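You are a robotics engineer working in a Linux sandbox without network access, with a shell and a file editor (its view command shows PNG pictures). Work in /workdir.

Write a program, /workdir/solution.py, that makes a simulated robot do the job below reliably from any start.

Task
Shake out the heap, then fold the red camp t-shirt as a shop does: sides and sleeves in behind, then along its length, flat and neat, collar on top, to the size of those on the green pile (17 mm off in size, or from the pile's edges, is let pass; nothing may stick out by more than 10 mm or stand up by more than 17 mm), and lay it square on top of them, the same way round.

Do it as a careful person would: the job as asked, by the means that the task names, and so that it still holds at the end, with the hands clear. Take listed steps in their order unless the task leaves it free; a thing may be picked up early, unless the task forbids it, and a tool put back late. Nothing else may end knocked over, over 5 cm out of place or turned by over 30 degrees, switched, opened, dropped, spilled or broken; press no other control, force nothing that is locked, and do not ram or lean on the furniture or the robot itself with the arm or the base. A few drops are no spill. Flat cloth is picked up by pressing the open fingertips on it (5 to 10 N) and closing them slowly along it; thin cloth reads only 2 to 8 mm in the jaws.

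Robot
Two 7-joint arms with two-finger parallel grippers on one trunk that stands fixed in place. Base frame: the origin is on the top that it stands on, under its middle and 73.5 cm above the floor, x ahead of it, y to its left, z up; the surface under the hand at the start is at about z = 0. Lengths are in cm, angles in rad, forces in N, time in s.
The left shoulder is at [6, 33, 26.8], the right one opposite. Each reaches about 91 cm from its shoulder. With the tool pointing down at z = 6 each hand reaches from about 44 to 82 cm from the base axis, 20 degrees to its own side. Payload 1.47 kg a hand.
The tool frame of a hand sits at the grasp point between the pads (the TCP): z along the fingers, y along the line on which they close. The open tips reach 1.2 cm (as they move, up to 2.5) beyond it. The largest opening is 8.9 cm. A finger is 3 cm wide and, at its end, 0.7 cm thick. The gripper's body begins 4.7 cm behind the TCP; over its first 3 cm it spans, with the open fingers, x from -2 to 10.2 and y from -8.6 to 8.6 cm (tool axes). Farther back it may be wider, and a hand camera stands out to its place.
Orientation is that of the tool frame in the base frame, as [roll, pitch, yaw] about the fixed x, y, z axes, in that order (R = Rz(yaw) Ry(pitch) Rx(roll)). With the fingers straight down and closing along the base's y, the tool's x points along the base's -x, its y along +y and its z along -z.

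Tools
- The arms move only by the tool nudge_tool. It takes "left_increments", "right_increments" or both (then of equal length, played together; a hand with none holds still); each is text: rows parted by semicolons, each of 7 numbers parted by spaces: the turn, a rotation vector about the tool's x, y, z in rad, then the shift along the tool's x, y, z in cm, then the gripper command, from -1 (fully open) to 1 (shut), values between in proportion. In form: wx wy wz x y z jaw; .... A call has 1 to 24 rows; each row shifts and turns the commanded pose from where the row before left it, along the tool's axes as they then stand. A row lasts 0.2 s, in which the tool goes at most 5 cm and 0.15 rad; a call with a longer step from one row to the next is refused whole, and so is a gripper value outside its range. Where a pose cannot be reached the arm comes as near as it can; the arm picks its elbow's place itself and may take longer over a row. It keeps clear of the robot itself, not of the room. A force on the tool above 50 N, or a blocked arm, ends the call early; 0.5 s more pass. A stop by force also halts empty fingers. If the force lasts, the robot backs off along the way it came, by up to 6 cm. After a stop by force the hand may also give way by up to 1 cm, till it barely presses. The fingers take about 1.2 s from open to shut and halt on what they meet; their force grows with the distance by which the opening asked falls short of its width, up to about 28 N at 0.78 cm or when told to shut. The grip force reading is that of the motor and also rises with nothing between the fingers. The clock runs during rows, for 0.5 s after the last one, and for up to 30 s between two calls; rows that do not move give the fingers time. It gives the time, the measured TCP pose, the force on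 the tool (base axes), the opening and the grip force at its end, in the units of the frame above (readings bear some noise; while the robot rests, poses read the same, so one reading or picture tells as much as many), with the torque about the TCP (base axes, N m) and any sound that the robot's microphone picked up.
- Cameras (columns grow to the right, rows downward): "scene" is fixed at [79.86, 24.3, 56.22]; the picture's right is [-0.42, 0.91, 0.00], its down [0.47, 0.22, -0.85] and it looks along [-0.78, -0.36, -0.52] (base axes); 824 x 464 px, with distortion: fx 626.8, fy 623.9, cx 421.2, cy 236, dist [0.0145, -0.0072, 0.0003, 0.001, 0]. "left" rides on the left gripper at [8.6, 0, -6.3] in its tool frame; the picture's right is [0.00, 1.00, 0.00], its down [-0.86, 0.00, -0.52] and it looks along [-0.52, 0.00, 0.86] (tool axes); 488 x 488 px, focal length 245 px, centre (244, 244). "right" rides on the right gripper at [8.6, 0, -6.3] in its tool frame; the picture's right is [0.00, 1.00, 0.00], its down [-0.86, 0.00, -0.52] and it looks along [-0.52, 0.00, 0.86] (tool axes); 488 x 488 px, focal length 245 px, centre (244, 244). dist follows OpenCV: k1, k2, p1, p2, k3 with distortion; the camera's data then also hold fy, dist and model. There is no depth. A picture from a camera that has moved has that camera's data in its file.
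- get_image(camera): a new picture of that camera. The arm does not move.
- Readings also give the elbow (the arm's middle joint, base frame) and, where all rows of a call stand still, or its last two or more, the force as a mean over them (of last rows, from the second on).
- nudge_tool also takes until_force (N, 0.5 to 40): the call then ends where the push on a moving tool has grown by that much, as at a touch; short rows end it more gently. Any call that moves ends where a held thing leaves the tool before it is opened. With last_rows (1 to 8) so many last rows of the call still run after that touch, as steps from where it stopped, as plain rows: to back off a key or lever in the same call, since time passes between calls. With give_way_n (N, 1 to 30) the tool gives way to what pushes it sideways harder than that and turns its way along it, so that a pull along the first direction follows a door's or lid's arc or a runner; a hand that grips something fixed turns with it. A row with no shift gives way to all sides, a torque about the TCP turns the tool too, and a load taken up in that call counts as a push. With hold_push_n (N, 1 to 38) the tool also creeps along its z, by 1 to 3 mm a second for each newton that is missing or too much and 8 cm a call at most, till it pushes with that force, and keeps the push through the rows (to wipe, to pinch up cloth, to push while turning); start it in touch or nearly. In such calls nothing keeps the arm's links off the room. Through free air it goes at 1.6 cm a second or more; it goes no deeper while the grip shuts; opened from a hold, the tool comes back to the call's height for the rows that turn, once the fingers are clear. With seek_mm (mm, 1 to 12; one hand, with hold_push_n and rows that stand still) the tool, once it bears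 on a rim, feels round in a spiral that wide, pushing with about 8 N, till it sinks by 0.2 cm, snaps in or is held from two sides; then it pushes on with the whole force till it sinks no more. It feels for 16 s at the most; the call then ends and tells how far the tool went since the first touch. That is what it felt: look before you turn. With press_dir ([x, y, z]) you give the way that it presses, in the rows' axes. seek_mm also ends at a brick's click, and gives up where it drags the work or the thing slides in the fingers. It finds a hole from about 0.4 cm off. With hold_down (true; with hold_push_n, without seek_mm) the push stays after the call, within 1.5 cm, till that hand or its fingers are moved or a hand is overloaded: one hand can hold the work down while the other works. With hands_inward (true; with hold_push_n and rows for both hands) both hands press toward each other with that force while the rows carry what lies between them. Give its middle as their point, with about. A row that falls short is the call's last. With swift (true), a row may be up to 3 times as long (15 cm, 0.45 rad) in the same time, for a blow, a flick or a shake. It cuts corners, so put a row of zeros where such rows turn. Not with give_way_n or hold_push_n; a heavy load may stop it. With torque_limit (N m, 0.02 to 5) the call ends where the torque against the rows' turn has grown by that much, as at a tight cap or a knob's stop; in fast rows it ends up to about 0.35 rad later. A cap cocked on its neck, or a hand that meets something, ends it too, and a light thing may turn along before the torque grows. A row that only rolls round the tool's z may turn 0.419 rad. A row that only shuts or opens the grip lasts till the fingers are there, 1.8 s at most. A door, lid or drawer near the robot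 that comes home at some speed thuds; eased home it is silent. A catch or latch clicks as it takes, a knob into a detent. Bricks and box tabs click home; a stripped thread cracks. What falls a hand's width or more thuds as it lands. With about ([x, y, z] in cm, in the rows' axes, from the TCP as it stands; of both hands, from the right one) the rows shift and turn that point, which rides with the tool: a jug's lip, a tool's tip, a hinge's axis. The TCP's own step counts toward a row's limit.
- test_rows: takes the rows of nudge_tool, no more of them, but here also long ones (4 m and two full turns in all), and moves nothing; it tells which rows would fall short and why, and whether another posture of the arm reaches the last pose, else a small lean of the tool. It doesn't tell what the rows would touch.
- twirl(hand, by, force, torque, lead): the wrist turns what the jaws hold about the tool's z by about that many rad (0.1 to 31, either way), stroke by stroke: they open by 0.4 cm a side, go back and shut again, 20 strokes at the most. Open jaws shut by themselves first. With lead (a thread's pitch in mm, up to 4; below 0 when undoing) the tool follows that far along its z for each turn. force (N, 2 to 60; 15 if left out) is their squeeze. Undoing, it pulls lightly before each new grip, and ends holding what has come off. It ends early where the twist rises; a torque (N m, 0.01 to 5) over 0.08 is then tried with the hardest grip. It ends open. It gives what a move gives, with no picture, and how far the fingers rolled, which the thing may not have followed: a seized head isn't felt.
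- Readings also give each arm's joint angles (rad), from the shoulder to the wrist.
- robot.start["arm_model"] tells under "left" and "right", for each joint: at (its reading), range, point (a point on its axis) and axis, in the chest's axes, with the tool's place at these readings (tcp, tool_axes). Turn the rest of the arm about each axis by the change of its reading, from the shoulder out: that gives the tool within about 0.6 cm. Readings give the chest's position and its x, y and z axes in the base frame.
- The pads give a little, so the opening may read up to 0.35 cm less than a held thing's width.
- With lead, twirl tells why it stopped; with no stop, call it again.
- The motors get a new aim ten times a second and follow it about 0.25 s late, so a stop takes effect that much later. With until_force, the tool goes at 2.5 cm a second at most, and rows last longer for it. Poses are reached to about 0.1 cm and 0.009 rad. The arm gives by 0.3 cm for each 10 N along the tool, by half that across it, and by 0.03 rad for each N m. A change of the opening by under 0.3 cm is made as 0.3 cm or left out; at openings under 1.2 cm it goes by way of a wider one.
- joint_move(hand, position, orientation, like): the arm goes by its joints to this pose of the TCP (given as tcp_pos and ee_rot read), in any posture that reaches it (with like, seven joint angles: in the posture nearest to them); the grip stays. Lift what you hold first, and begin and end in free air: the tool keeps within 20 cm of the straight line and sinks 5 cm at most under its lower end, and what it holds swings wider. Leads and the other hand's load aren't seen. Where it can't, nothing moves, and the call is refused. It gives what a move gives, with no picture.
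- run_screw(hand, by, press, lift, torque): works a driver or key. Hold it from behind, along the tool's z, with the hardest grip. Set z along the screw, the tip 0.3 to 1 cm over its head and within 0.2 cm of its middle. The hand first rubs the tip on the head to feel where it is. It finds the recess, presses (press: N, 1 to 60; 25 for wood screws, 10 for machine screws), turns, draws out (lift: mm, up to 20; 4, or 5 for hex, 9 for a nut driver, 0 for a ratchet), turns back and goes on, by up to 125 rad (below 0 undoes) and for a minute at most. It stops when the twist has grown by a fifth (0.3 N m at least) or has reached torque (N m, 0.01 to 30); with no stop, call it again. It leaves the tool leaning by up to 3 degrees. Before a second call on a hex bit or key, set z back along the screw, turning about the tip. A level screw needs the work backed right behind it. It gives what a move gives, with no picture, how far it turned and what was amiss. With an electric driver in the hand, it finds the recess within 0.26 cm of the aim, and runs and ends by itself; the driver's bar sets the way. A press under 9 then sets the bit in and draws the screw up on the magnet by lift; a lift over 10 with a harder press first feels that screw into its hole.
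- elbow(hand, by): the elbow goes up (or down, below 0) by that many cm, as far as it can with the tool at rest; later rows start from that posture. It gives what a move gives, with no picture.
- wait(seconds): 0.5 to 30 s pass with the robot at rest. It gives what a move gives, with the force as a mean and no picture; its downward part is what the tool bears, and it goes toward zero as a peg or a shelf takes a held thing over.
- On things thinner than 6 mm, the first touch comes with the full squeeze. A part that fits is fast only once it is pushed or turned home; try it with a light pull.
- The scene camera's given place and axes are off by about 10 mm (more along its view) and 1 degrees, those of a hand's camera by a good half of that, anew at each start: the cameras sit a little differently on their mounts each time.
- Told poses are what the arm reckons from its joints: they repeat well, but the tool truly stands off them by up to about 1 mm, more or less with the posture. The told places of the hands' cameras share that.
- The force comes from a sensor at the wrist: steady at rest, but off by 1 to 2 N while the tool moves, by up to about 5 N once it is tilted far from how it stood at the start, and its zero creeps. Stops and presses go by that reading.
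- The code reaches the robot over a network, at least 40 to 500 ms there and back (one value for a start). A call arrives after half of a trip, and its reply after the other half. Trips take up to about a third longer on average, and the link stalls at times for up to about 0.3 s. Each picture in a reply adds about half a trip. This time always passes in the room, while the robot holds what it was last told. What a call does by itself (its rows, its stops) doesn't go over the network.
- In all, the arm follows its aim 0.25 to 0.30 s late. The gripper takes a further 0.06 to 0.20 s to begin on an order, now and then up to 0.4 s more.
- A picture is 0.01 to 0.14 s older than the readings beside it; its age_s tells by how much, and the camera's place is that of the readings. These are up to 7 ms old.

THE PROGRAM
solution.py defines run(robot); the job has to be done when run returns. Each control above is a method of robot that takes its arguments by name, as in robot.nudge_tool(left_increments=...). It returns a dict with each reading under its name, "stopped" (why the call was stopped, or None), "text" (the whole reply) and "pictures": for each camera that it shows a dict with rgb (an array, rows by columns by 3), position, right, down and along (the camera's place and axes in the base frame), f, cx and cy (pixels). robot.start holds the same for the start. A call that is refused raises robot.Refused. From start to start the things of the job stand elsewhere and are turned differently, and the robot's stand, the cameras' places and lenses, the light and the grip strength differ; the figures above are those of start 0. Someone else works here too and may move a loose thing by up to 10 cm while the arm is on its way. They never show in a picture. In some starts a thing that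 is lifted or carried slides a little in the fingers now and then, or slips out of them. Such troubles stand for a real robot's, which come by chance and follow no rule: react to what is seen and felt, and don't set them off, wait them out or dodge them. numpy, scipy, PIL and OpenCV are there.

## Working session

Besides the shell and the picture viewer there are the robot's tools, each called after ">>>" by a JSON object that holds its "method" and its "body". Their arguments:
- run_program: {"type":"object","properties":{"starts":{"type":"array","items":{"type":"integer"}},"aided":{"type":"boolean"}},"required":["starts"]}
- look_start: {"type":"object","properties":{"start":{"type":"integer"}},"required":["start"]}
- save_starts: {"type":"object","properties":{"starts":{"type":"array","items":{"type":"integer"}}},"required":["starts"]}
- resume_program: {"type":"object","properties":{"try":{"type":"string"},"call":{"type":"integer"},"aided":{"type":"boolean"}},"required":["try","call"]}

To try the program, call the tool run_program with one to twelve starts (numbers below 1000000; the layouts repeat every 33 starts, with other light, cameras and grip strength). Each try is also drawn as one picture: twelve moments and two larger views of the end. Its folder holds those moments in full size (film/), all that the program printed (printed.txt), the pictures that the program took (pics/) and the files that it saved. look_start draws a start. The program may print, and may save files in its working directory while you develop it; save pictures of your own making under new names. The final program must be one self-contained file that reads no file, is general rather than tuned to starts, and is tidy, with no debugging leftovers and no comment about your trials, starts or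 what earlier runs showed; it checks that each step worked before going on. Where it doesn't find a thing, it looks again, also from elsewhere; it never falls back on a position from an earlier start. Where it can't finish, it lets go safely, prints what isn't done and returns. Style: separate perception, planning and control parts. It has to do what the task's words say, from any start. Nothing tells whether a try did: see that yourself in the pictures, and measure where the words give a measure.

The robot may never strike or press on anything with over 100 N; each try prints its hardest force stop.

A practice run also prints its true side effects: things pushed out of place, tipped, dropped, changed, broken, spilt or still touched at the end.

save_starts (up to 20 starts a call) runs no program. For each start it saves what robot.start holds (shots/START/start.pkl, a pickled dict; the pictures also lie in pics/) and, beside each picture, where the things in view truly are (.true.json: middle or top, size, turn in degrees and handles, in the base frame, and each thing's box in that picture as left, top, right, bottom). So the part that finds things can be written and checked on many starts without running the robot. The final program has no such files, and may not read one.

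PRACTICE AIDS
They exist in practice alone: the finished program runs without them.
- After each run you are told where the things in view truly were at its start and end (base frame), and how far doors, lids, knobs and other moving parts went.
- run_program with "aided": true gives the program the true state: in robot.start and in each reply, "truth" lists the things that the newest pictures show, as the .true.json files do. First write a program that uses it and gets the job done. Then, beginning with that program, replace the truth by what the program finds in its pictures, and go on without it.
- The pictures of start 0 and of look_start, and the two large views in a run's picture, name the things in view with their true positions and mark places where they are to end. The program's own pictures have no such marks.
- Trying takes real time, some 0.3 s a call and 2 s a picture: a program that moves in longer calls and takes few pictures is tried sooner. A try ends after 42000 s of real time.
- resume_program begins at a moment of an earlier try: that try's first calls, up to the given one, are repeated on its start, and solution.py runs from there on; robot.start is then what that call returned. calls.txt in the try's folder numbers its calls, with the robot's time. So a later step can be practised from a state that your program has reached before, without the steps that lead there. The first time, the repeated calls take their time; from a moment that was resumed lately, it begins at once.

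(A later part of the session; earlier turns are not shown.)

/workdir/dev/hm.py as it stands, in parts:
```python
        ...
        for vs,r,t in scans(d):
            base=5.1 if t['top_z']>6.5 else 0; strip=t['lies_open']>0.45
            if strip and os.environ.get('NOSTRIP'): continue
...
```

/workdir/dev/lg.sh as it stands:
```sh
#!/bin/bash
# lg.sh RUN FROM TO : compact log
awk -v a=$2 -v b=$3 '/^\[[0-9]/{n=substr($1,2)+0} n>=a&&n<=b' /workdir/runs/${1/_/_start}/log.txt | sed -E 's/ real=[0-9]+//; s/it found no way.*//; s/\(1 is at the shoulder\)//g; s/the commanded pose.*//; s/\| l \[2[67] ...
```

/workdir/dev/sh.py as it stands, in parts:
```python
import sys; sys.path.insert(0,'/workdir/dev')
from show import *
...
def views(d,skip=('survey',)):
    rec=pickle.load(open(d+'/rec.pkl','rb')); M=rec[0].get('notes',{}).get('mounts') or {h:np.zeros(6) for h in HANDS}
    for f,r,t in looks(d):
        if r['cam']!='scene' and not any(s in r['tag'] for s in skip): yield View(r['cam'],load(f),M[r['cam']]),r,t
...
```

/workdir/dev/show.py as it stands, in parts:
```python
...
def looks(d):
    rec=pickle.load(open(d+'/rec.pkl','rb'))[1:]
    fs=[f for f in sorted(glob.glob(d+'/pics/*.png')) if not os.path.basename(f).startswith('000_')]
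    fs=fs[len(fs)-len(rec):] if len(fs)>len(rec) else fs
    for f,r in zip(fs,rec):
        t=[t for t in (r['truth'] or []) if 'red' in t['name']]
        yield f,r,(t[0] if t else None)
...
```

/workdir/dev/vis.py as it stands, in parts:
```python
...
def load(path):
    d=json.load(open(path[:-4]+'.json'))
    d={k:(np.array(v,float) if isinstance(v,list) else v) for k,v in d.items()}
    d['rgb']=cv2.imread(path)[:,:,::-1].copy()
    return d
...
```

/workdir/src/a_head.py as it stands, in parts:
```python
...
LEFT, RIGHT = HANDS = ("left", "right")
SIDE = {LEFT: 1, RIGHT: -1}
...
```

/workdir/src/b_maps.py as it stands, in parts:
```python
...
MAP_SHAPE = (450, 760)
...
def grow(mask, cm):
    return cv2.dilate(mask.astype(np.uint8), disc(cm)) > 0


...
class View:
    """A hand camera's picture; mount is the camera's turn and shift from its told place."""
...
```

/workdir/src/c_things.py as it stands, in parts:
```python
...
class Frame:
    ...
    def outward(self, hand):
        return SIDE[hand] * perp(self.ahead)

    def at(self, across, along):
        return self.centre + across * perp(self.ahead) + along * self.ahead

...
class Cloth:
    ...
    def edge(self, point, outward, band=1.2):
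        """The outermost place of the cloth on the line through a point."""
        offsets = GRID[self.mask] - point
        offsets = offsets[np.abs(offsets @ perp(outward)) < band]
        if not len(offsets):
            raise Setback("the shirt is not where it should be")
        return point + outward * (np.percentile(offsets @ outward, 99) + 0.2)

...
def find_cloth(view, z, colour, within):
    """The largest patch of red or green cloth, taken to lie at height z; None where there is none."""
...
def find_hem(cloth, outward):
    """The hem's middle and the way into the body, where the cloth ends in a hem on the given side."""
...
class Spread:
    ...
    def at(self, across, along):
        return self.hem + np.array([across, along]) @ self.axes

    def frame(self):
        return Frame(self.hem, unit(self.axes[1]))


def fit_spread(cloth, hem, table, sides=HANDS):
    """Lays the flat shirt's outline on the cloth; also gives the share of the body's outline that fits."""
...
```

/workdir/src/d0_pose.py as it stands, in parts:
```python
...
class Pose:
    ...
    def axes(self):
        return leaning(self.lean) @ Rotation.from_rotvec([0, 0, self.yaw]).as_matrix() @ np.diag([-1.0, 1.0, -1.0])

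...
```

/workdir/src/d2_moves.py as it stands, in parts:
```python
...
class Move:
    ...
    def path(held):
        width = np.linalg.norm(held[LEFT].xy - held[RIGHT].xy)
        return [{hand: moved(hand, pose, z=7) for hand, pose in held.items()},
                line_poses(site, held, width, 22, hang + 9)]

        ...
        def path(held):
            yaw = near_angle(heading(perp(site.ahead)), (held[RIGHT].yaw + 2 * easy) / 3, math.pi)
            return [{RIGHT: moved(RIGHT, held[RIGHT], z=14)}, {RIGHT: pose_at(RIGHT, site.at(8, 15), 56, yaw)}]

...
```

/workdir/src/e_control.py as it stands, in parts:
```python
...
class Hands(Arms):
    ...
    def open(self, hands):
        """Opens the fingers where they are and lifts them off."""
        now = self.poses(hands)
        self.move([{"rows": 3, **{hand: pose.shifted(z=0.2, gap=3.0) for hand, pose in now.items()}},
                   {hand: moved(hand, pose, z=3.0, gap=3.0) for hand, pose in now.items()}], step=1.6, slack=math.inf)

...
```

```bash
cd /workdir && cat dev/sh.py | head -60; diff <(sed -n '/^def side_folds/,/^def end_pinches/p' old/src_028/d2_moves.py) <(sed -n '/^def side_folds/,/^def end_pinches/p' src/d2_moves.py)
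cat > dev/side.py <<'EOF'
"signed error of the side folds (outward positive) against the plan"
import sys,re; sys.path.insert(0,'/workdir/dev')
from sh import *
for d in sorted(sum((glob.glob('/workdir/runs/'+p) for p in sys.argv[1:]),[])):
    rec=pickle.load(open(d+'/rec.pkl','rb')); N=rec[0]['notes']; T=np.unpackbits(N['table']).reshape(MAP_SHAPE)>0
    log=open(d+'/log.txt').read().split('\n'); folds=[int(l[1:l.index(']')]) for l in log if 'fold_side/carry' in l]
    if not folds: continue
    L={r['n']:(f,r,t) for f,r,t in looks(d) if 'seek' in r['tag']}; A=np.array(N['folding']['ahead']); half=N['pile']['width']/2; S=None; k=0; done=set()
    def cl(n,z): f,r,t=L[n]; return find_cloth(View(r['cam'],load(f),N['mounts'][r['cam']]),z,'red',grow(T,6)),t
    for n in folds:
        a=max(m for m in L if m<n); b=min([m for m in L if m>n],default=None)
        if b is None or a in done: continue
        done.add(a); c,t=cl(a,0.5); first=t['lies_open']>0.85
        if first: S=None
        h=S.frame() if S else find_hem(c,-A)
        if not h: continue
        S,_=fit_spread(c,h,T,HANDS if first else [LEFT]); F=S.frame(); side=RIGHT if first else LEFT; c2,t2=cl(b,0.8); o=F.outward(side)
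        try: e=[(c2.edge(p,o)-p)@o for p in (F.at(SIDE[side]*half,x) for x in (2,8,14,20,26,32,36))]
        except Setback: continue
        mv=[(c2.edge(p,-o)-c.edge(p,-o))@o for p in (F.at(0,x) for x in (3,20))]
        g=[l for l in log if l.startswith(f'[{n}]')][0]
        print(d[-7:],side[0],np.round(e,1),'mean %.1f'%np.mean(e),'other side moved',np.round(mv,1),'wscale %.3f'%np.linalg.norm(S.axes[0]),re.findall(r'g\d\.\d+',g))
EOF
python3 dev/side.py '028_*' '031_*' '032_*' '035_*'
```

```text
import sys; sys.path.insert(0,'/workdir/dev')
from show import *
exec("".join(open(f'/workdir/src/{n}.py').read() for n in ('a_head','b_maps','c_things')))
def views(d,skip=('survey',)):
    rec=pickle.load(open(d+'/rec.pkl','rb')); M=rec[0].get('notes',{}).get('mounts') or {h:np.zeros(6) for h in HANDS}
    for f,r,t in looks(d):
        if r['cam']!='scene' and not any(s in r['tag'] for s in skip): yield View(r['cam'],load(f),M[r['cam']]),r,t
def top(v,t,label,c=None,half=(27,30),res=0.1,z=0.6):
    c=v.eye[:2] if c is None else c
    X,Y=np.meshgrid(np.arange(-half[0],half[0],res)+c[0],np.arange(-half[1],half[1],res)+c[1],indexing='ij')
    im=cv2.remap(v.rgb,v.pixel(np.stack([X,Y],-1),z).astype(np.float32),None,cv2.INTER_CUBIC)[:,:,::-1].copy()
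    if t:
        for k,q in enumerate(t['own_corners']+[t['neck']]):
            cv2.putText(im,'HhSsN'[k],(int((q[1]-Y[0,0])/res)-4,int((q[0]-X[0,0])/res)+4),0,0.5,(0,255,255),1)
        label+=f" z{t['top_z']}"
    cv2.putText(im,label,(5,22),0,0.7,(255,255,255),2); return im
if __name__=='__main__':
    cols=int(sys.argv[1]); ims=[top(v,t,d.split('/')[-1].replace('start','')+' '+str(r['n'])) for d in sys.argv[2:] for v,r,t in views(d)]
    mont(ims,cols,min(600,1900//cols),'/workdir/dev/m.png')
10,11c10,11
<             parts = {other(at_sleeve): (hem, 1.8, 1.6, 1.4, rad(30) * tilt),
<                      at_sleeve: (sleeve, 2.2, 1.9, 0.6, rad(15) * tilt)}
---
>             parts = {other(at_sleeve): (hem, 1.8, 1.6, -0.5, rad(30) * tilt),
>                      at_sleeve: (sleeve, 2.2, 1.9, -0.8, rad(15) * tilt)}
_start0 r [-0.3 -0.2 -0.1 -0.2 -0.3  0.  -0.1] mean -0.2 other side moved [0.2 0.2] wscale 1.016 ['g0.29', 'g0.38']
_start1 r [-0.5 -0.1  0.2  0.2  0.2 -0.  -0.1] mean -0.0 other side moved [-0.  -0.2] wscale 0.980 ['g0.32', 'g0.2']
_start1 l [-1.2 -0.2  0.4  0.4  0.5  0.5 -0.4] mean -0.0 other side moved [-0.1 -0. ] wscale 0.919 ['g0.2', 'g0.2']
start14 r [ 0.4  0.4 -0.  -0.2 -0.2 -0.2  0. ] mean 0.0 other side moved [0.2 0. ] wscale 0.997 ['g0.29', 'g0.23']
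start14 l [ 0.8  0.8  0.6  0.3 -0.   0.2  0.3] mean 0.4 other side moved [-0.  -0.1] wscale 0.976 ['g0.23', 'g0.2']
start20 r [-1.3 -0.8 -0.7 -0.6 -0.7 -0.4 -0.3] mean -0.7 other side moved [0.2 0. ] wscale 1.022 ['g0.3', 'g0.37']
start20 l [-0.   0.2  0.3  0.2 -0.1 -0.1 -0.4] mean 0.0 other side moved [-0.1 -0. ] wscale 0.963 ['g0.22', 'g0.22']
start35 r [-0.9 -0.9 -0.7 -0.8 -1.  -0.8 -0.7] mean -0.8 other side moved [0.2 0.4] wscale 1.023 ['g0.23', 'g0.23']
start35 l [-1.  -1.  -1.  -1.2 -1.1 -1.1 -1.2] mean -1.1 other side moved [-0.2  0. ] wscale 0.929 ['g0.36', 'g0.21']
start58 r [-1.  -0.9 -1.2 -1.7 -2.1 -2.3 -2.6] mean -1.7 other side moved [-0.  0.] wscale 0.958 ['g0.44', 'g0.15']
start58 l [ 1.9  1.6 -0.4 -1.9 -2.  -2.1 -2.1] mean -0.7 other side moved [ 0.1 -0.1] wscale 0.934 ['g0.47', 'g3.04']
start62 r [-0.3 -0.4 -0.6 -0.6 -0.8 -0.6 -0.8] mean -0.6 other side moved [0.2 0. ] wscale 1.016 ['g0.23', 'g0.21']
start62 l [-1.  -1.  -0.6 -0.8 -0.7 -0.9 -1.1] mean -0.9 other side moved [-0.  -0.2] wscale 1.020 ['g0.29', 'g0.29']
start67 r [-0.5 -0.5 -0.8 -1.2 -1.2 -1.1 -1.1] mean -0.9 other side moved [0.2 0.2] wscale 1.024 ['g0.25', 'g0.25']
start67 l [-0.1 -0.2 -0.3 -0.5 -0.8 -0.7 -0.9] mean -0.5 other side moved [-0.1 -0.2] wscale 0.942 ['g0.32', 'g0.25']
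start68 r [-1.7 -1.4 -1.2 -1.1 -1.2 -1.1 -1. ] mean -1.2 other side moved [0.2 0.1] wscale 1.019 ['g0.23', 'g0.53']
start68 l [-1.2 -0.7 -0.4 -0.4 -0.5 -0.5 -0.4] mean -0.6 other side moved [-0.9 -0. ] wscale 1.006 ['g0.23', 'g0.27']
start72 r [-0.8 -1.  -0.9 -0.9 -0.8 -0.5 -0.9] mean -0.8 other side moved [0.1 0.3] wscale 1.002 ['g0.26', 'g0.36']
start72 l [-0.6 -0.4 -0.3 -0.6 -0.5 -0.6 -0.6] mean -0.5 other side moved [0.1 0.1] wscale 1.031 ['g0.23', 'g0.26']
start81 r [-1.1 -0.6 -0.5 -0.5 -0.9 -0.7 -0.7] mean -0.7 other side moved [0.1 0.2] wscale 1.012 ['g0.21', 'g0.23']
start81 l [-0.4 -0.6 -1.  -1.4 -1.  -1.2 -1.3] mean -1.0 other side moved [-0.2 -0.4] wscale 1.022 ['g0.29', 'g0.23']
start84 r [-0.5 -0.8 -0.8 -1.1 -1.5 -1.6 -1.7] mean -1.1 other side moved [0.  0.2] wscale 1.035 ['g0.28', 'g0.24']
start84 l [ 4.9  7.9  6.1  4.   2.   0.4 -0.5] mean 3.5 other side moved [9.1 3.7] wscale 1.057 ['g0.24', 'g0.2']
start87 r [-0.3 -0.5 -0.7 -0.8 -1.  -1.2 -1.2] mean -0.8 other side moved [0.  0.3] wscale 1.014 ['g0.2', 'g0.2']
start87 l [-0.3 -0.2 -0.3 -0.5 -1.  -1.3 -1.2] mean -0.7 other side moved [ 0.2 -0. ] wscale 1.019 ['g0.24', 'g0.24']
start96 r [-0.4 -0.2 -0.3 -0.8 -1.  -1.  -1.1] mean -0.7 other side moved [0.1 0.3] wscale 1.019 ['g0.29', 'g0.15']
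start96 l [-0.7 -0.5 -0.4 -0.5 -0.8 -1.  -1.2] mean -0.7 other side moved [ 0.  -0.3] wscale 1.045 ['g0.33', 'g0.2']
```

```bash
cd /workdir && python3 dev/sv.py 4 035_67:140:140 035_67:158:158 035_68:125:125 035_68:143:143 035_81:269:269 035_81:285:285 035_87:145:145 035_87:163:163 035_96:195:195 035_96:214:214 035_72:140:140 035_72:158:158; for a in "67 141 153" "68 126 138" "81 270 281" "87 146 158" "96 196 209"; do set -- $a; echo == $1; W=230 dev/lg.sh 035_$1 $2 $3 | grep -v 'swing\|look'; done
```

```text
== 67
[143] test take/can_reach l (row 17: the arm would meet the robot's body; short by 0.5 cm and 0.0 rad; another posture of the arm reaches  r (row 17: the arm would meet the robot's body; short by 0.9 cm and 0.0 rad; another postur
[144] test take/can_reach
[145] take/take t=344.5 | l [58.2,6.0,3.7] F[0.0,-0.3,0.6] g4.46 e47 j-0.0,2.0 | r [58.5,-8.7,3.7] F[-0.2,-0.1,0.2] g4.46 e48 j0.0,2.0 
[146] take/take t=348.3 | l [56.5,6.0,3.0] F[1.3,-0.4,7.1] g0.43 e48 j-0.0,2.0 | r [56.8,-8.5,2.9] F[1.5,-0.1,6.5] g0.4 e48 j0.0,2.1 
[147] fold_length/carry t=352.3 | l [41.8,6.4,20.8] F[-0.1,-0.8,-0.1] g0.43 e56 j0.1,2.2 | r [41.5,-8.2,21.3] F[-0.2,0.4,-0.1] g0.36 e57 j0.1,2.2 
[148] fold_length/carry t=356.2 | l [18.6,7.0,3.8] F[-0.2,-1.1,1.4] g0.4 e56 j0.6,2.9 | r [17.6,-7.6,3.8] F[-0.5,0.3,1.6] g0.36 e56 j0.6,2.9 
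[149] test release/can_reach
[150] test release/can_reach
[151] fold_length/release t=360.4 | l [13.6,7.1,6.8] F[0.0,-0.1,0.2] g1.94 e55 j0.6,2.9 | r [12.6,-7.6,6.8] F[-0.3,-0.2,0.2] g2.02 e54 j0.7,2.9 
== 68
[128] test take/can_reach r (row 17: the arm would meet the robot's body; short by 0.8 cm and 0.0 rad; another posture of the arm reaches 
[129] test take/can_reach
[130] take/take t=288.9 | l [52.0,5.2,3.7] F[0.3,-0.3,0.6] g4.51 e50 j0.0,2.1 | r [52.3,-9.0,3.7] F[1.0,-0.5,0.0] g4.47 e51 j-0.0,2.1 
[131] take/take t=292.7 | l [50.2,5.2,2.9] F[1.9,-0.8,6.1] g0.44 e51 j0.0,2.1 | r [50.5,-8.7,3.0] F[2.5,-0.4,6.9] g0.4 e51 j-0.0,2.1 
[132] fold_length/carry t=296.8 | l [44.8,5.5,20.8] F[0.1,-0.2,0.9] g0.44 e56 j0.0,2.2 | r [44.2,-8.4,21.6] F[0.9,-0.3,-0.2] g0.32 e56 j0.0,2.3 
[133] fold_length/carry t=300.9 | l [19.4,7.1,3.9] F[-0.1,-0.1,2.0] g0.44 e56 j0.6,2.8 | r [17.3,-6.6,3.8] F[1.0,-0.7,1.8] g0.36 e56 j0.6,3.0 
[134] test release/can_reach
[135] test release/can_reach
[136] fold_length/release t=303.9 | l [14.5,7.4,6.9] F[0.7,-0.2,0.4] g1.95 e55 j0.5,2.8 | r [12.2,-6.4,6.8] F[0.6,-0.6,-0.1] g1.95 e55 j0.8,2.9 
== 81
[272] test take/can_reach
[273] take/take t=595.0 | l [58.6,-7.3,3.7] F[0.5,0.4,-0.4] g4.52 e41 j-0.1,2.4 | r [61.1,-21.1,3.7] F[-0.1,0.0,0.7] g4.55 e49 j-0.0,1.6 
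[274] take/take t=598.3 | l [56.9,-7.9,2.9] F[1.1,-0.4,8.1] g0.47 e42 j-0.1,2.4 | r [59.3,-21.5,2.8] F[1.7,0.8,6.1] g0.29 e49 j-0.0,1.6 
[275] fold_length/carry t=603.0 | l [50.8,-9.0,20.9] F[0.3,0.2,-0.3] g0.39 e52 j-0.2,2.6 | r [53.8,-22.8,20.7] F[-0.1,0.2,0.1] g0.29 e56 j-0.1,1.6 
[276] fold_length/carry t=607.0 | l [24.8,-14.6,3.6] F[-0.5,0.0,1.6] g0.39 e48 j-0.8,3.0 | r [28.8,-28.0,3.9] F[-0.1,-0.1,2.0] g0.29 e55 j-0.6,2.0 
[277] test release/can_reach
[278] test release/can_reach
[279] fold_length/release t=609.7 | l [19.9,-15.6,6.4] F[-0.3,0.6,-0.4] g2.03 e48 j-1.0,3.0 | r [24.3,-29.0,6.9] F[0.4,-0.2,0.7] g1.95 e49 j-0.5,1.9 
== 87
[148] test take/can_reach r (row 17: the arm would meet the robot's body; short by 2.8 cm and 0.017 rad; another posture of the arm reache
[149] test take/can_reach
[150] take/take t=338.4 | l [51.6,-7.2,3.8] F[0.0,-0.1,0.5] g4.56 e46 j-0.0,2.0 | r [47.5,-19.6,3.6] F[0.6,0.7,0.6] g4.52 e54 j0.0,2.2 
[151] take/take t=341.9 | l [49.9,-6.7,3.0] F[1.4,-0.7,6.5] g0.44 e47 j-0.0,2.0 | r [45.9,-18.9,2.9] F[2.0,0.4,5.8] g0.4 e54 j0.0,2.3 
[152] fold_length/carry t=346.0 | l [46.2,-5.5,21.0] F[-0.1,-1.0,-0.1] g0.36 e54 j-0.0,2.0 | r [42.2,-17.7,21.2] F[0.9,0.8,0.5] g0.36 e56 j0.1,2.3 
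[153] fold_length/carry t=350.2 | l [21.4,3.0,3.9] F[-0.2,-0.5,1.1] g0.36 e56 j0.3,2.7 | r [17.4,-9.4,3.8] F[0.6,0.5,1.8] g0.36 e55 j1.0,2.9 
[154] test release/can_reach
[155] test release/can_reach
[156] fold_length/release t=353.2 | l [16.7,4.5,6.8] F[0.3,-0.1,0.5] g2.0 e56 j0.3,2.6 | r [12.7,-7.8,6.9] F[0.5,0.6,1.0] g1.96 e52 j1.1,2.9 
== 96
[198] test take/can_reach r (row 16: the arm would meet the robot's body; short by 1.9 cm and 0.017 rad; another posture of the arm reache
[199] test take/can_reach
[200] take/take t=430.0 | l [53.0,-8.3,3.7] F[-0.8,0.8,-0.3] g4.44 e45 j-0.0,2.1 | r [49.7,-20.5,3.6] F[0.2,-0.5,0.3] g4.51 e53 j-0.0,2.1 
[201] take/take t=433.1 | l [51.3,-8.0,2.9] F[0.8,-0.1,7.1] g0.4 e46 j-0.0,2.1 | r [48.0,-19.9,2.8] F[2.1,-0.5,5.8] g0.4 e54 j-0.0,2.1 
[202] fold_length/carry t=437.1 | l [45.1,-6.4,21.5] F[-0.7,0.3,-0.3] g0.35 e54 j-0.0,2.2 | r [42.1,-18.6,21.4] F[-0.2,-0.8,-0.1] g0.33 e56 j0.1,2.2 
[203] fold_length/carry t=441.2 | l [19.1,-0.1,3.8] F[-0.5,0.8,1.4] g0.35 e56 j0.3,2.9 | r [16.3,-12.3,4.1] F[0.0,-0.7,1.2] g0.33 e55 j0.6,3.0 
[204] test release/can_reach
[205] test release/can_reach r (row 2: the arm would meet the robot's body; short by 1.7 cm and 0.0 rad; another posture of the arm reaches t
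[206] test release/can_reach
[207] fold_length/release t=443.7 | l [14.2,1.2,6.7] F[-0.5,0.8,-0.2] g2.0 e57 j0.4,2.9 | r [13.5,-11.7,7.0] F[0.0,-1.1,0.0] g2.05 e52 j0.6,3.0 
```

View /workdir/dev/m.png

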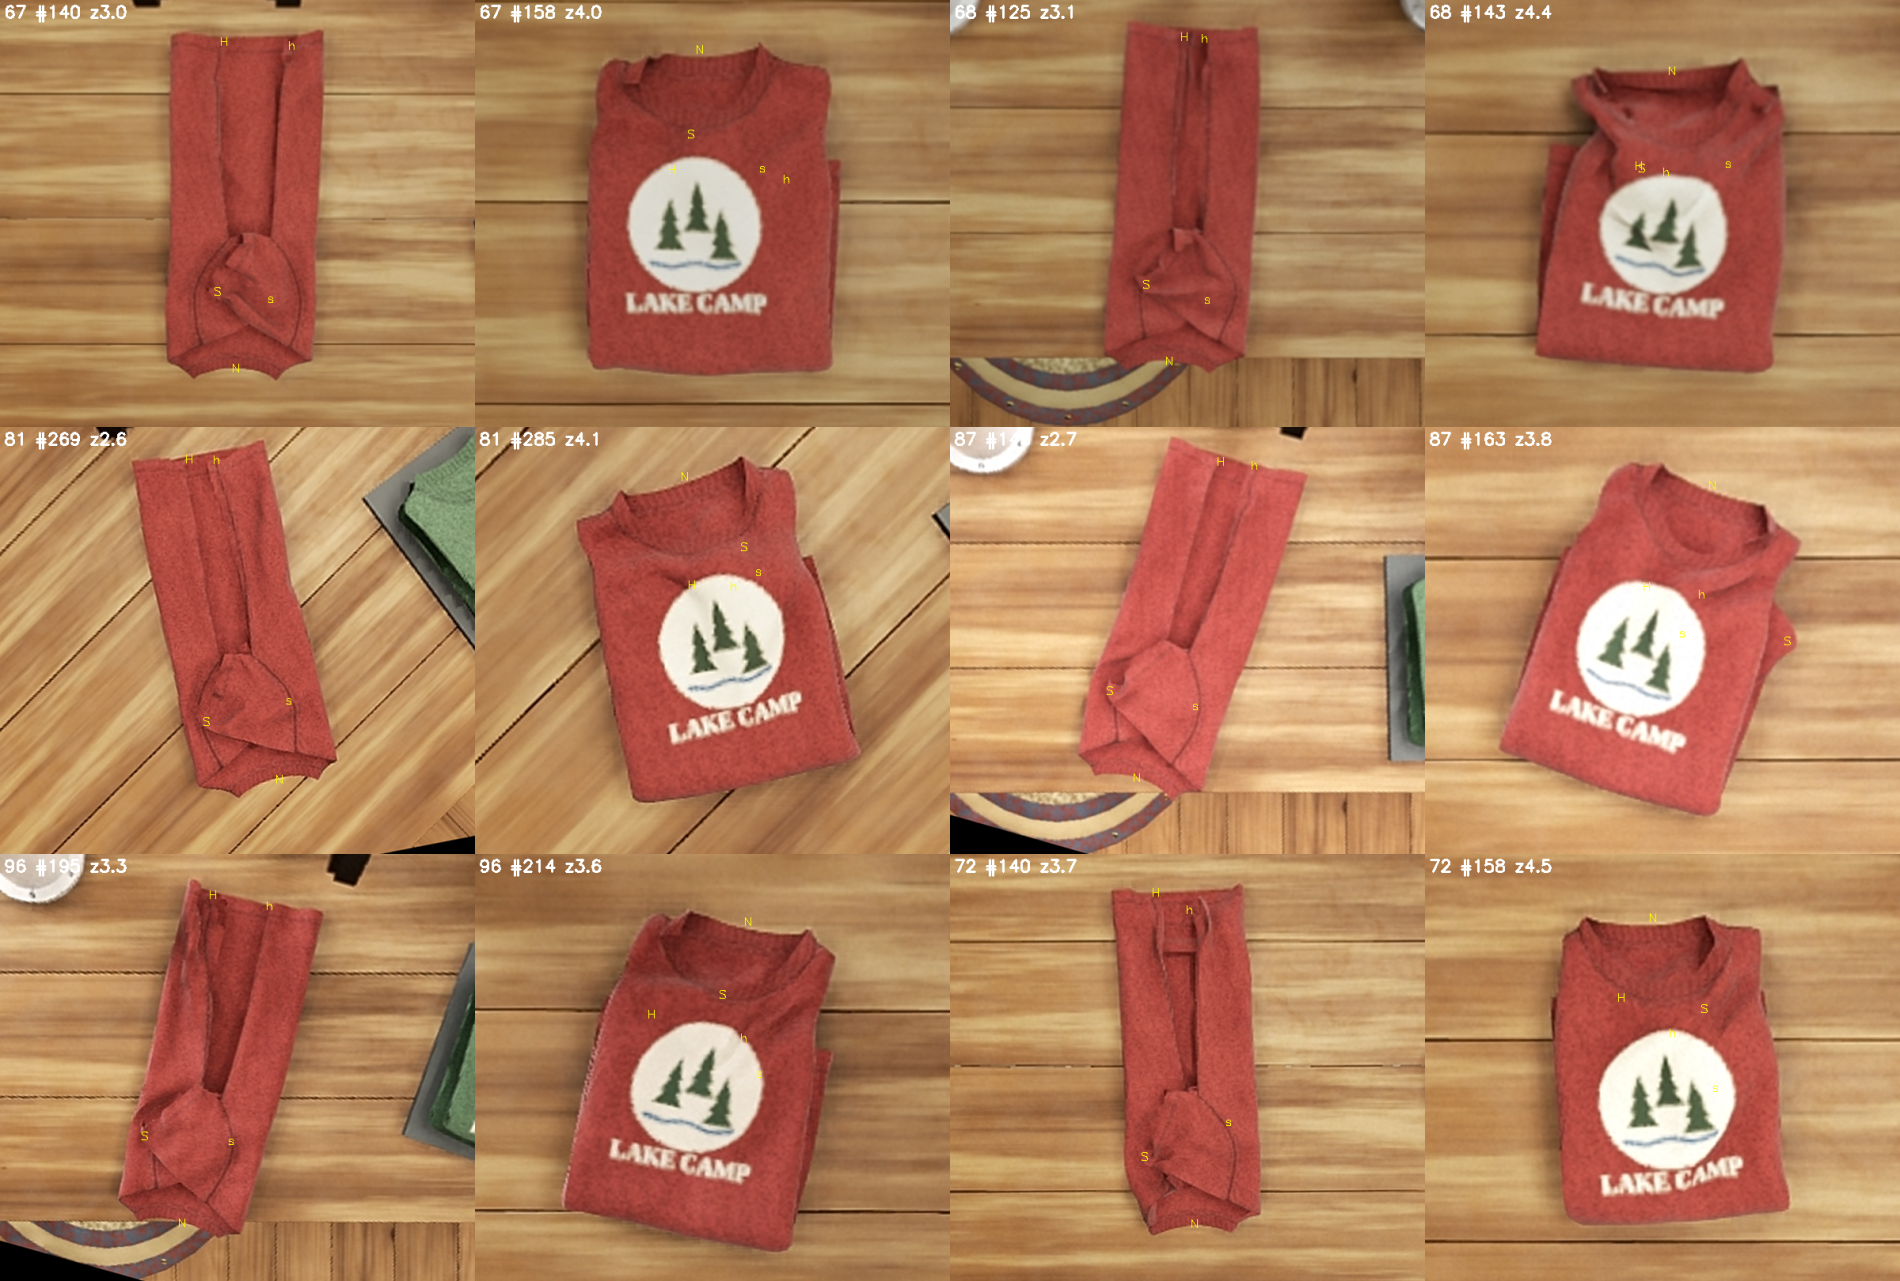

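```bash
cd /workdir && wc -l src/* && cat src/a_head* src/d0_pose* src/d1_sites*
```

```text
   72 src/a_head.py
  218 src/b_maps.py
  204 src/c_things.py
  103 src/d0_pose.py
   76 src/d1_sites.py
  306 src/d2_moves.py
  203 src/e_control.py
  309 src/f_job.py
 1491 total
"""Shake out the red t-shirt, fold it as a shop does and lay it on the green pile.

Lengths are in cm and angles in rad, in the robot's base frame. The file has four parts:
perception (pictures to maps and poses), planning (where to grip and which way to go),
control (hand motions) and the job, which ties them together and checks every step.
"""
import math
from contextlib import suppress
from dataclasses import dataclass, replace
from itertools import product
from typing import Callable

import cv2
import numpy as np
from scipy import ndimage
from scipy.optimize import least_squares
from scipy.spatial.transform import Rotation

LEFT, RIGHT = HANDS = ("left", "right")
SIDE = {LEFT: 1, RIGHT: -1}
SHOULDER = {LEFT: np.array([6.0, 33.0]), RIGHT: np.array([6.0, -33.0])}
rad = math.radians


class Setback(Exception):
    """A step did not go as planned."""


class Lost(Exception):
    """Something that the job needs cannot be found."""


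class Miss(Setback):
    """The fingers shut on nothing."""


def unit(v):
    return np.asarray(v, float) / (np.linalg.norm(v) + 1e-9)


def perp(v):
    return np.array([-v[1], v[0]])


def heading(v):
    return math.atan2(v[1], v[0])


def direction(angle):
    return np.array([math.cos(angle), math.sin(angle)])


def near_angle(angle, reference, period):
    return angle + period * round((reference - angle) / period)


def dense(polygon, step=1.0):
    """Evenly spaced points round a polygon."""
    ends = zip(polygon, np.roll(polygon, -1, axis=0))
    return np.vstack([np.linspace(a, b, math.ceil(np.linalg.norm(b - a) / step), endpoint=False) for a, b in ends])


def mirrored(half):
    """The closed, symmetric polygon of which one half is given."""
    half = np.array(half, float)
    return np.vstack([half, half[::-1] * [-1, 1]])


def other(hand):
    return LEFT if hand == RIGHT else RIGHT


# ---------------------------------------------------------------- planning: hand poses

FINGER = 2.5  # the nearly shut fingertips reach this far beyond the TCP
CLEAR_HEIGHT = 16.0  # free hands travel at least this high
NO_LEAN = np.zeros(2)


def leaning(lean):
    return Rotation.from_rotvec([lean[1], -lean[0], 0]).as_matrix()


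@dataclass
class Pose:
    """A hand's fingertips, its turn about the vertical, the way its fingers lean, and its opening.

    The camera stands out opposite to the yaw's direction, and the fingers close across it.
    """
    tip: np.ndarray
    yaw: float
    lean: np.ndarray
    gap: float

    @property
    def xy(self):
        return self.tip[:2]

    def axes(self):
        return leaning(self.lean) @ Rotation.from_rotvec([0, 0, self.yaw]).as_matrix() @ np.diag([-1.0, 1.0, -1.0])

    def tcp(self):
        return self.tip - FINGER * self.axes()[:, 2]

    def blend(self, to, share):
        return Pose(*(a + (b - a) * share for a, b in zip(vars(self).values(), vars(to).values())))

    def rows_to(self, to, step, turn):
        swing = abs(to.yaw - self.yaw) + np.linalg.norm(to.lean - self.lean)
        way = np.linalg.norm(to.tip - self.tip) + FINGER * np.linalg.norm(to.lean - self.lean)
        return math.ceil(max(way / step, swing / turn) - 1e-6)

    def shifted(self, xy=(0.0, 0.0), z=0.0, **changes):
        return replace(self, tip=self.tip + [*xy, z], **changes)


def easy_yaw(hand, xy):
    """The yaw in the middle of the wrist's range; the camera then faces away from the shoulder."""
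    return heading(np.asarray(xy[:2]) - SHOULDER[hand]) + SIDE[hand] * math.pi


def wrist_turn(hand, pose):
    return SIDE[hand] * (pose.yaw - easy_yaw(hand, pose.xy))


def posture(hand, pose):
    """Joint angles near which the arm holds a pose with its elbow up."""
    return [-SIDE[hand] * heading(pose.xy - SHOULDER[hand]), -0.3, 0.0, 2.1, 0.0, 1.3, float(wrist_turn(hand, pose))]


def camera_yaw(hand, xy, camera):
    """The yaw with which the camera stands out the given way."""
    return near_angle(heading(-camera), easy_yaw(hand, xy), 2 * math.pi)


def reach_lean(hand, tip, wanted):
    """The lean nearest to the wanted one that keeps the wrist within the arm's reach."""
    away = np.asarray(tip[:2]) - SHOULDER[hand]
    out, radius = unit(away), np.linalg.norm(away)
    for extra in sorted(range(-70, 76), key=abs):
        lean = wanted + out * rad(extra)
        tilt, bend = np.linalg.norm(lean), lean @ out
        wrist = radius * out - unit(lean) * 27.2 * math.sin(tilt) - out * 7.6 * math.cos(bend)
        height = tip[2] + 27.2 * math.cos(tilt) - 7.6 * math.sin(bend) - 26.8
        if wrist @ out > 6.0 and 12.5 < math.hypot(np.linalg.norm(wrist), height) < 62.5:
            return lean
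    return out * rad(60 if radius > 40 else -30)


def pose_at(hand, xy, z, yaw, gap=0.0, lean=NO_LEAN):
    tip = np.array([xy[0], xy[1], z], float)
    return Pose(tip, yaw, reach_lean(hand, tip, lean), gap)


def moved(hand, pose, xy=(0.0, 0.0), z=0.0, gap=None):
    """A shifted pose that stays within reach."""
    return pose_at(hand, pose.xy + xy, pose.tip[2] + z, pose.yaw, pose.gap if gap is None else gap, pose.lean)


def view_pose(eye, yaw):
    """The pose in which a hand's camera is at eye and looks down with the fingers out of the way."""
    pose = Pose(np.zeros(3), yaw, -direction(yaw) * rad(13.5), 4.0)
    return replace(pose, tip=np.asarray(eye, float) - pose.axes() @ [8.6, 0.0, -6.3 - FINGER])


def parked(hand):
    xy = np.array([27.0, SIDE[hand] * 47.0])
    return pose_at(hand, xy, 28, easy_yaw(hand, xy), 4.0)


LOOKOUTS = [(36, -28), (36, 28), (56, 0), (24, 0), (36, -52), (36, 52)]
SURVEY = [{hand: view_pose((x, SIDE[hand] * y, z), SIDE[hand] * rad(yaw)) for hand in HANDS}
          for x, y, z, yaw in [(30, 30, 56, 100), (42, 20, 58, 180), (35, 38, 60, 180), (41, 22, 46, 260)]]


# ---------------------------------------------------------------- planning: where to work


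class Room:
    """The free part of the table, as maps of the distance to its edges and to what stands on it."""

    def __init__(self, table, pile):
        self.table, self.pile = table, pile
        self.to_edge = clearance(table)
        self.to_pile = -clearance(replace(pile, width=21.0, length=26.0).mask())
        self.to_shoulder = {hand: distance_map(SHOULDER[hand]) for hand in HANDS}
        self.to_robot = np.minimum(np.minimum(*self.to_shoulder.values()) - 6.0, distance_map([0, 0]) - 4.5)

    def can_pinch(self, points, hand):
        radius = sample(self.to_shoulder[hand], points)
        return ((sample(self.to_edge, points) > 0) & (sample(self.to_pile, points) > 1.5)
                & (sample(self.to_robot, points) > 7) & (radius < 80))

    def spares_pile(self, move):
        """Whether the fingers of a move's pinches stay off the pile's sides."""
        return all(pinch.floor or sample(self.to_pile, pinch.footprint()).min() > 0.5 for pinch in move.pinches.values())

    def first_grip(self, cloth, site):
        """The leftmost tip that the right hand can pinch, else the cloth's middle; and the height under it."""
        corner = cloth.corner(lambda points: 0.5 * site.local(points)[:, 0] - 100 * ~self.can_pinch(points, RIGHT))
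        if self.can_pinch(corner[0][None], RIGHT)[0]:
            return corner, 0.0
        middle = GRID.reshape(-1, 2)[np.argmax(np.minimum(clearance(cloth.mask), self.to_edge))]
        return (middle, np.zeros(2)), PILE_TOP * float(sample(self.to_pile, middle[None])[0] < 3)

    def reach_needs(self, hand, points, weight=1.0):
        radius = self.to_shoulder[hand]
        return [(radius, 14.5, 2 * weight, points), (radius, 20.0, 0.1 * weight, points),
                (-radius, -80.0, weight, points), (-radius, -70.0, 0.03 * weight, points)]

    def airing_site(self):
        """Where the shirt is trailed and draped while it is opened out; its centre lies between the hands."""
        drape = np.vstack([dense(mirrored([[26, -1], [18, 31]]), 4.0), [[0, 15]]])
        needs = [(self.to_edge, 2.0, 0.5, [[25, 0], [-25, 0], [17, 33], [-17, 33]]), (self.to_edge, 2.0, 0.2, [[24, 15], [-26, 15]]),
                 (self.to_edge, 7.0, 0.02, drape), (self.to_pile, 1.0, 0.5, drape), (self.to_pile, 6.0, 0.02, drape),
                 (self.to_pile, 3.0, 0.3, [[24, 15], [17, 32]]), (self.to_robot, 2.0, 1.0, drape)]
        for hand in HANDS:
            needs += self.reach_needs(hand, [[SIDE[hand] * 22, -2], [SIDE[hand] * 14, 32]])
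        return best_site(needs + self.reach_needs(RIGHT, [[24, 0], [24, 15]], 0.5))

    def folding_site(self):
        """Where the shirt is laid flat and folded; its centre is where the hands hold the hem."""
        shirt = OUTLINE[::3] - [0, 2]
        body, top = np.vstack([shirt[shirt[:, 1] < 31], [[0, 14], [0, 26]]]), shirt[shirt[:, 1] >= 31]
        tips, corners, shoulders = (mirrored([point]) for point in ([26, 29], [HALF_WIDTH, 1], [9, 39.5]))
        needs = [(self.to_edge, 1.0, 3.0, tips), (self.to_edge, 4.0, 0.1, tips), (self.to_edge, 2.0, 0.04, top),
                 (self.to_pile, 1.5, 2.0, np.vstack([body, tips])), (self.to_pile, 5.0, 0.1, np.vstack([body, tips])),
                 (self.to_pile, 4.5, 3.0, corners), (self.to_pile, 2.0, 1.5, shoulders), (self.to_pile, 1.0, 0.2, top),
                 (self.to_robot, 3.0, 2.0, body), (self.to_robot, 14.0, 0.02, body)]
        for hand in HANDS:
            grips = np.array([[14, -1], [5, 0], [-5, 1], [-15, 1], [23, 29], [-6, 29], [7, 38]]) * [SIDE[hand], 1]
            needs += self.reach_needs(hand, grips)
        return best_site(needs)


def best_site(needs):
    """The frame that best meets the needs: (map, least value, weight, points in the frame)."""
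    centres = np.stack(np.meshgrid(np.arange(8.0, 36), np.arange(-40.0, 25), indexing="ij"), -1).reshape(-1, 2)
    best = (math.inf, None)
    for turn in rad(4) * np.arange(-10, 11):
        axes = np.array([perp(direction(turn)), direction(turn)])
        cost = 15 * turn ** 2 + 0.003 * np.abs(centres - [21, -4]).sum(1)
        for field, least, weight, points in needs:
            cell = to_cell(centres[:, None] + np.asarray(points) @ axes).round().astype(int)
            value = field[cell[..., 1].clip(0, MAP_SHAPE[0] - 1), cell[..., 0].clip(0, MAP_SHAPE[1] - 1)]
            cost += weight * np.maximum(least - value, 0).max(1) ** 2
        if cost.min() < best[0]:
            best = (cost.min(), Frame(centres[np.argmin(cost)], axes[1]))
    return best[1]
```

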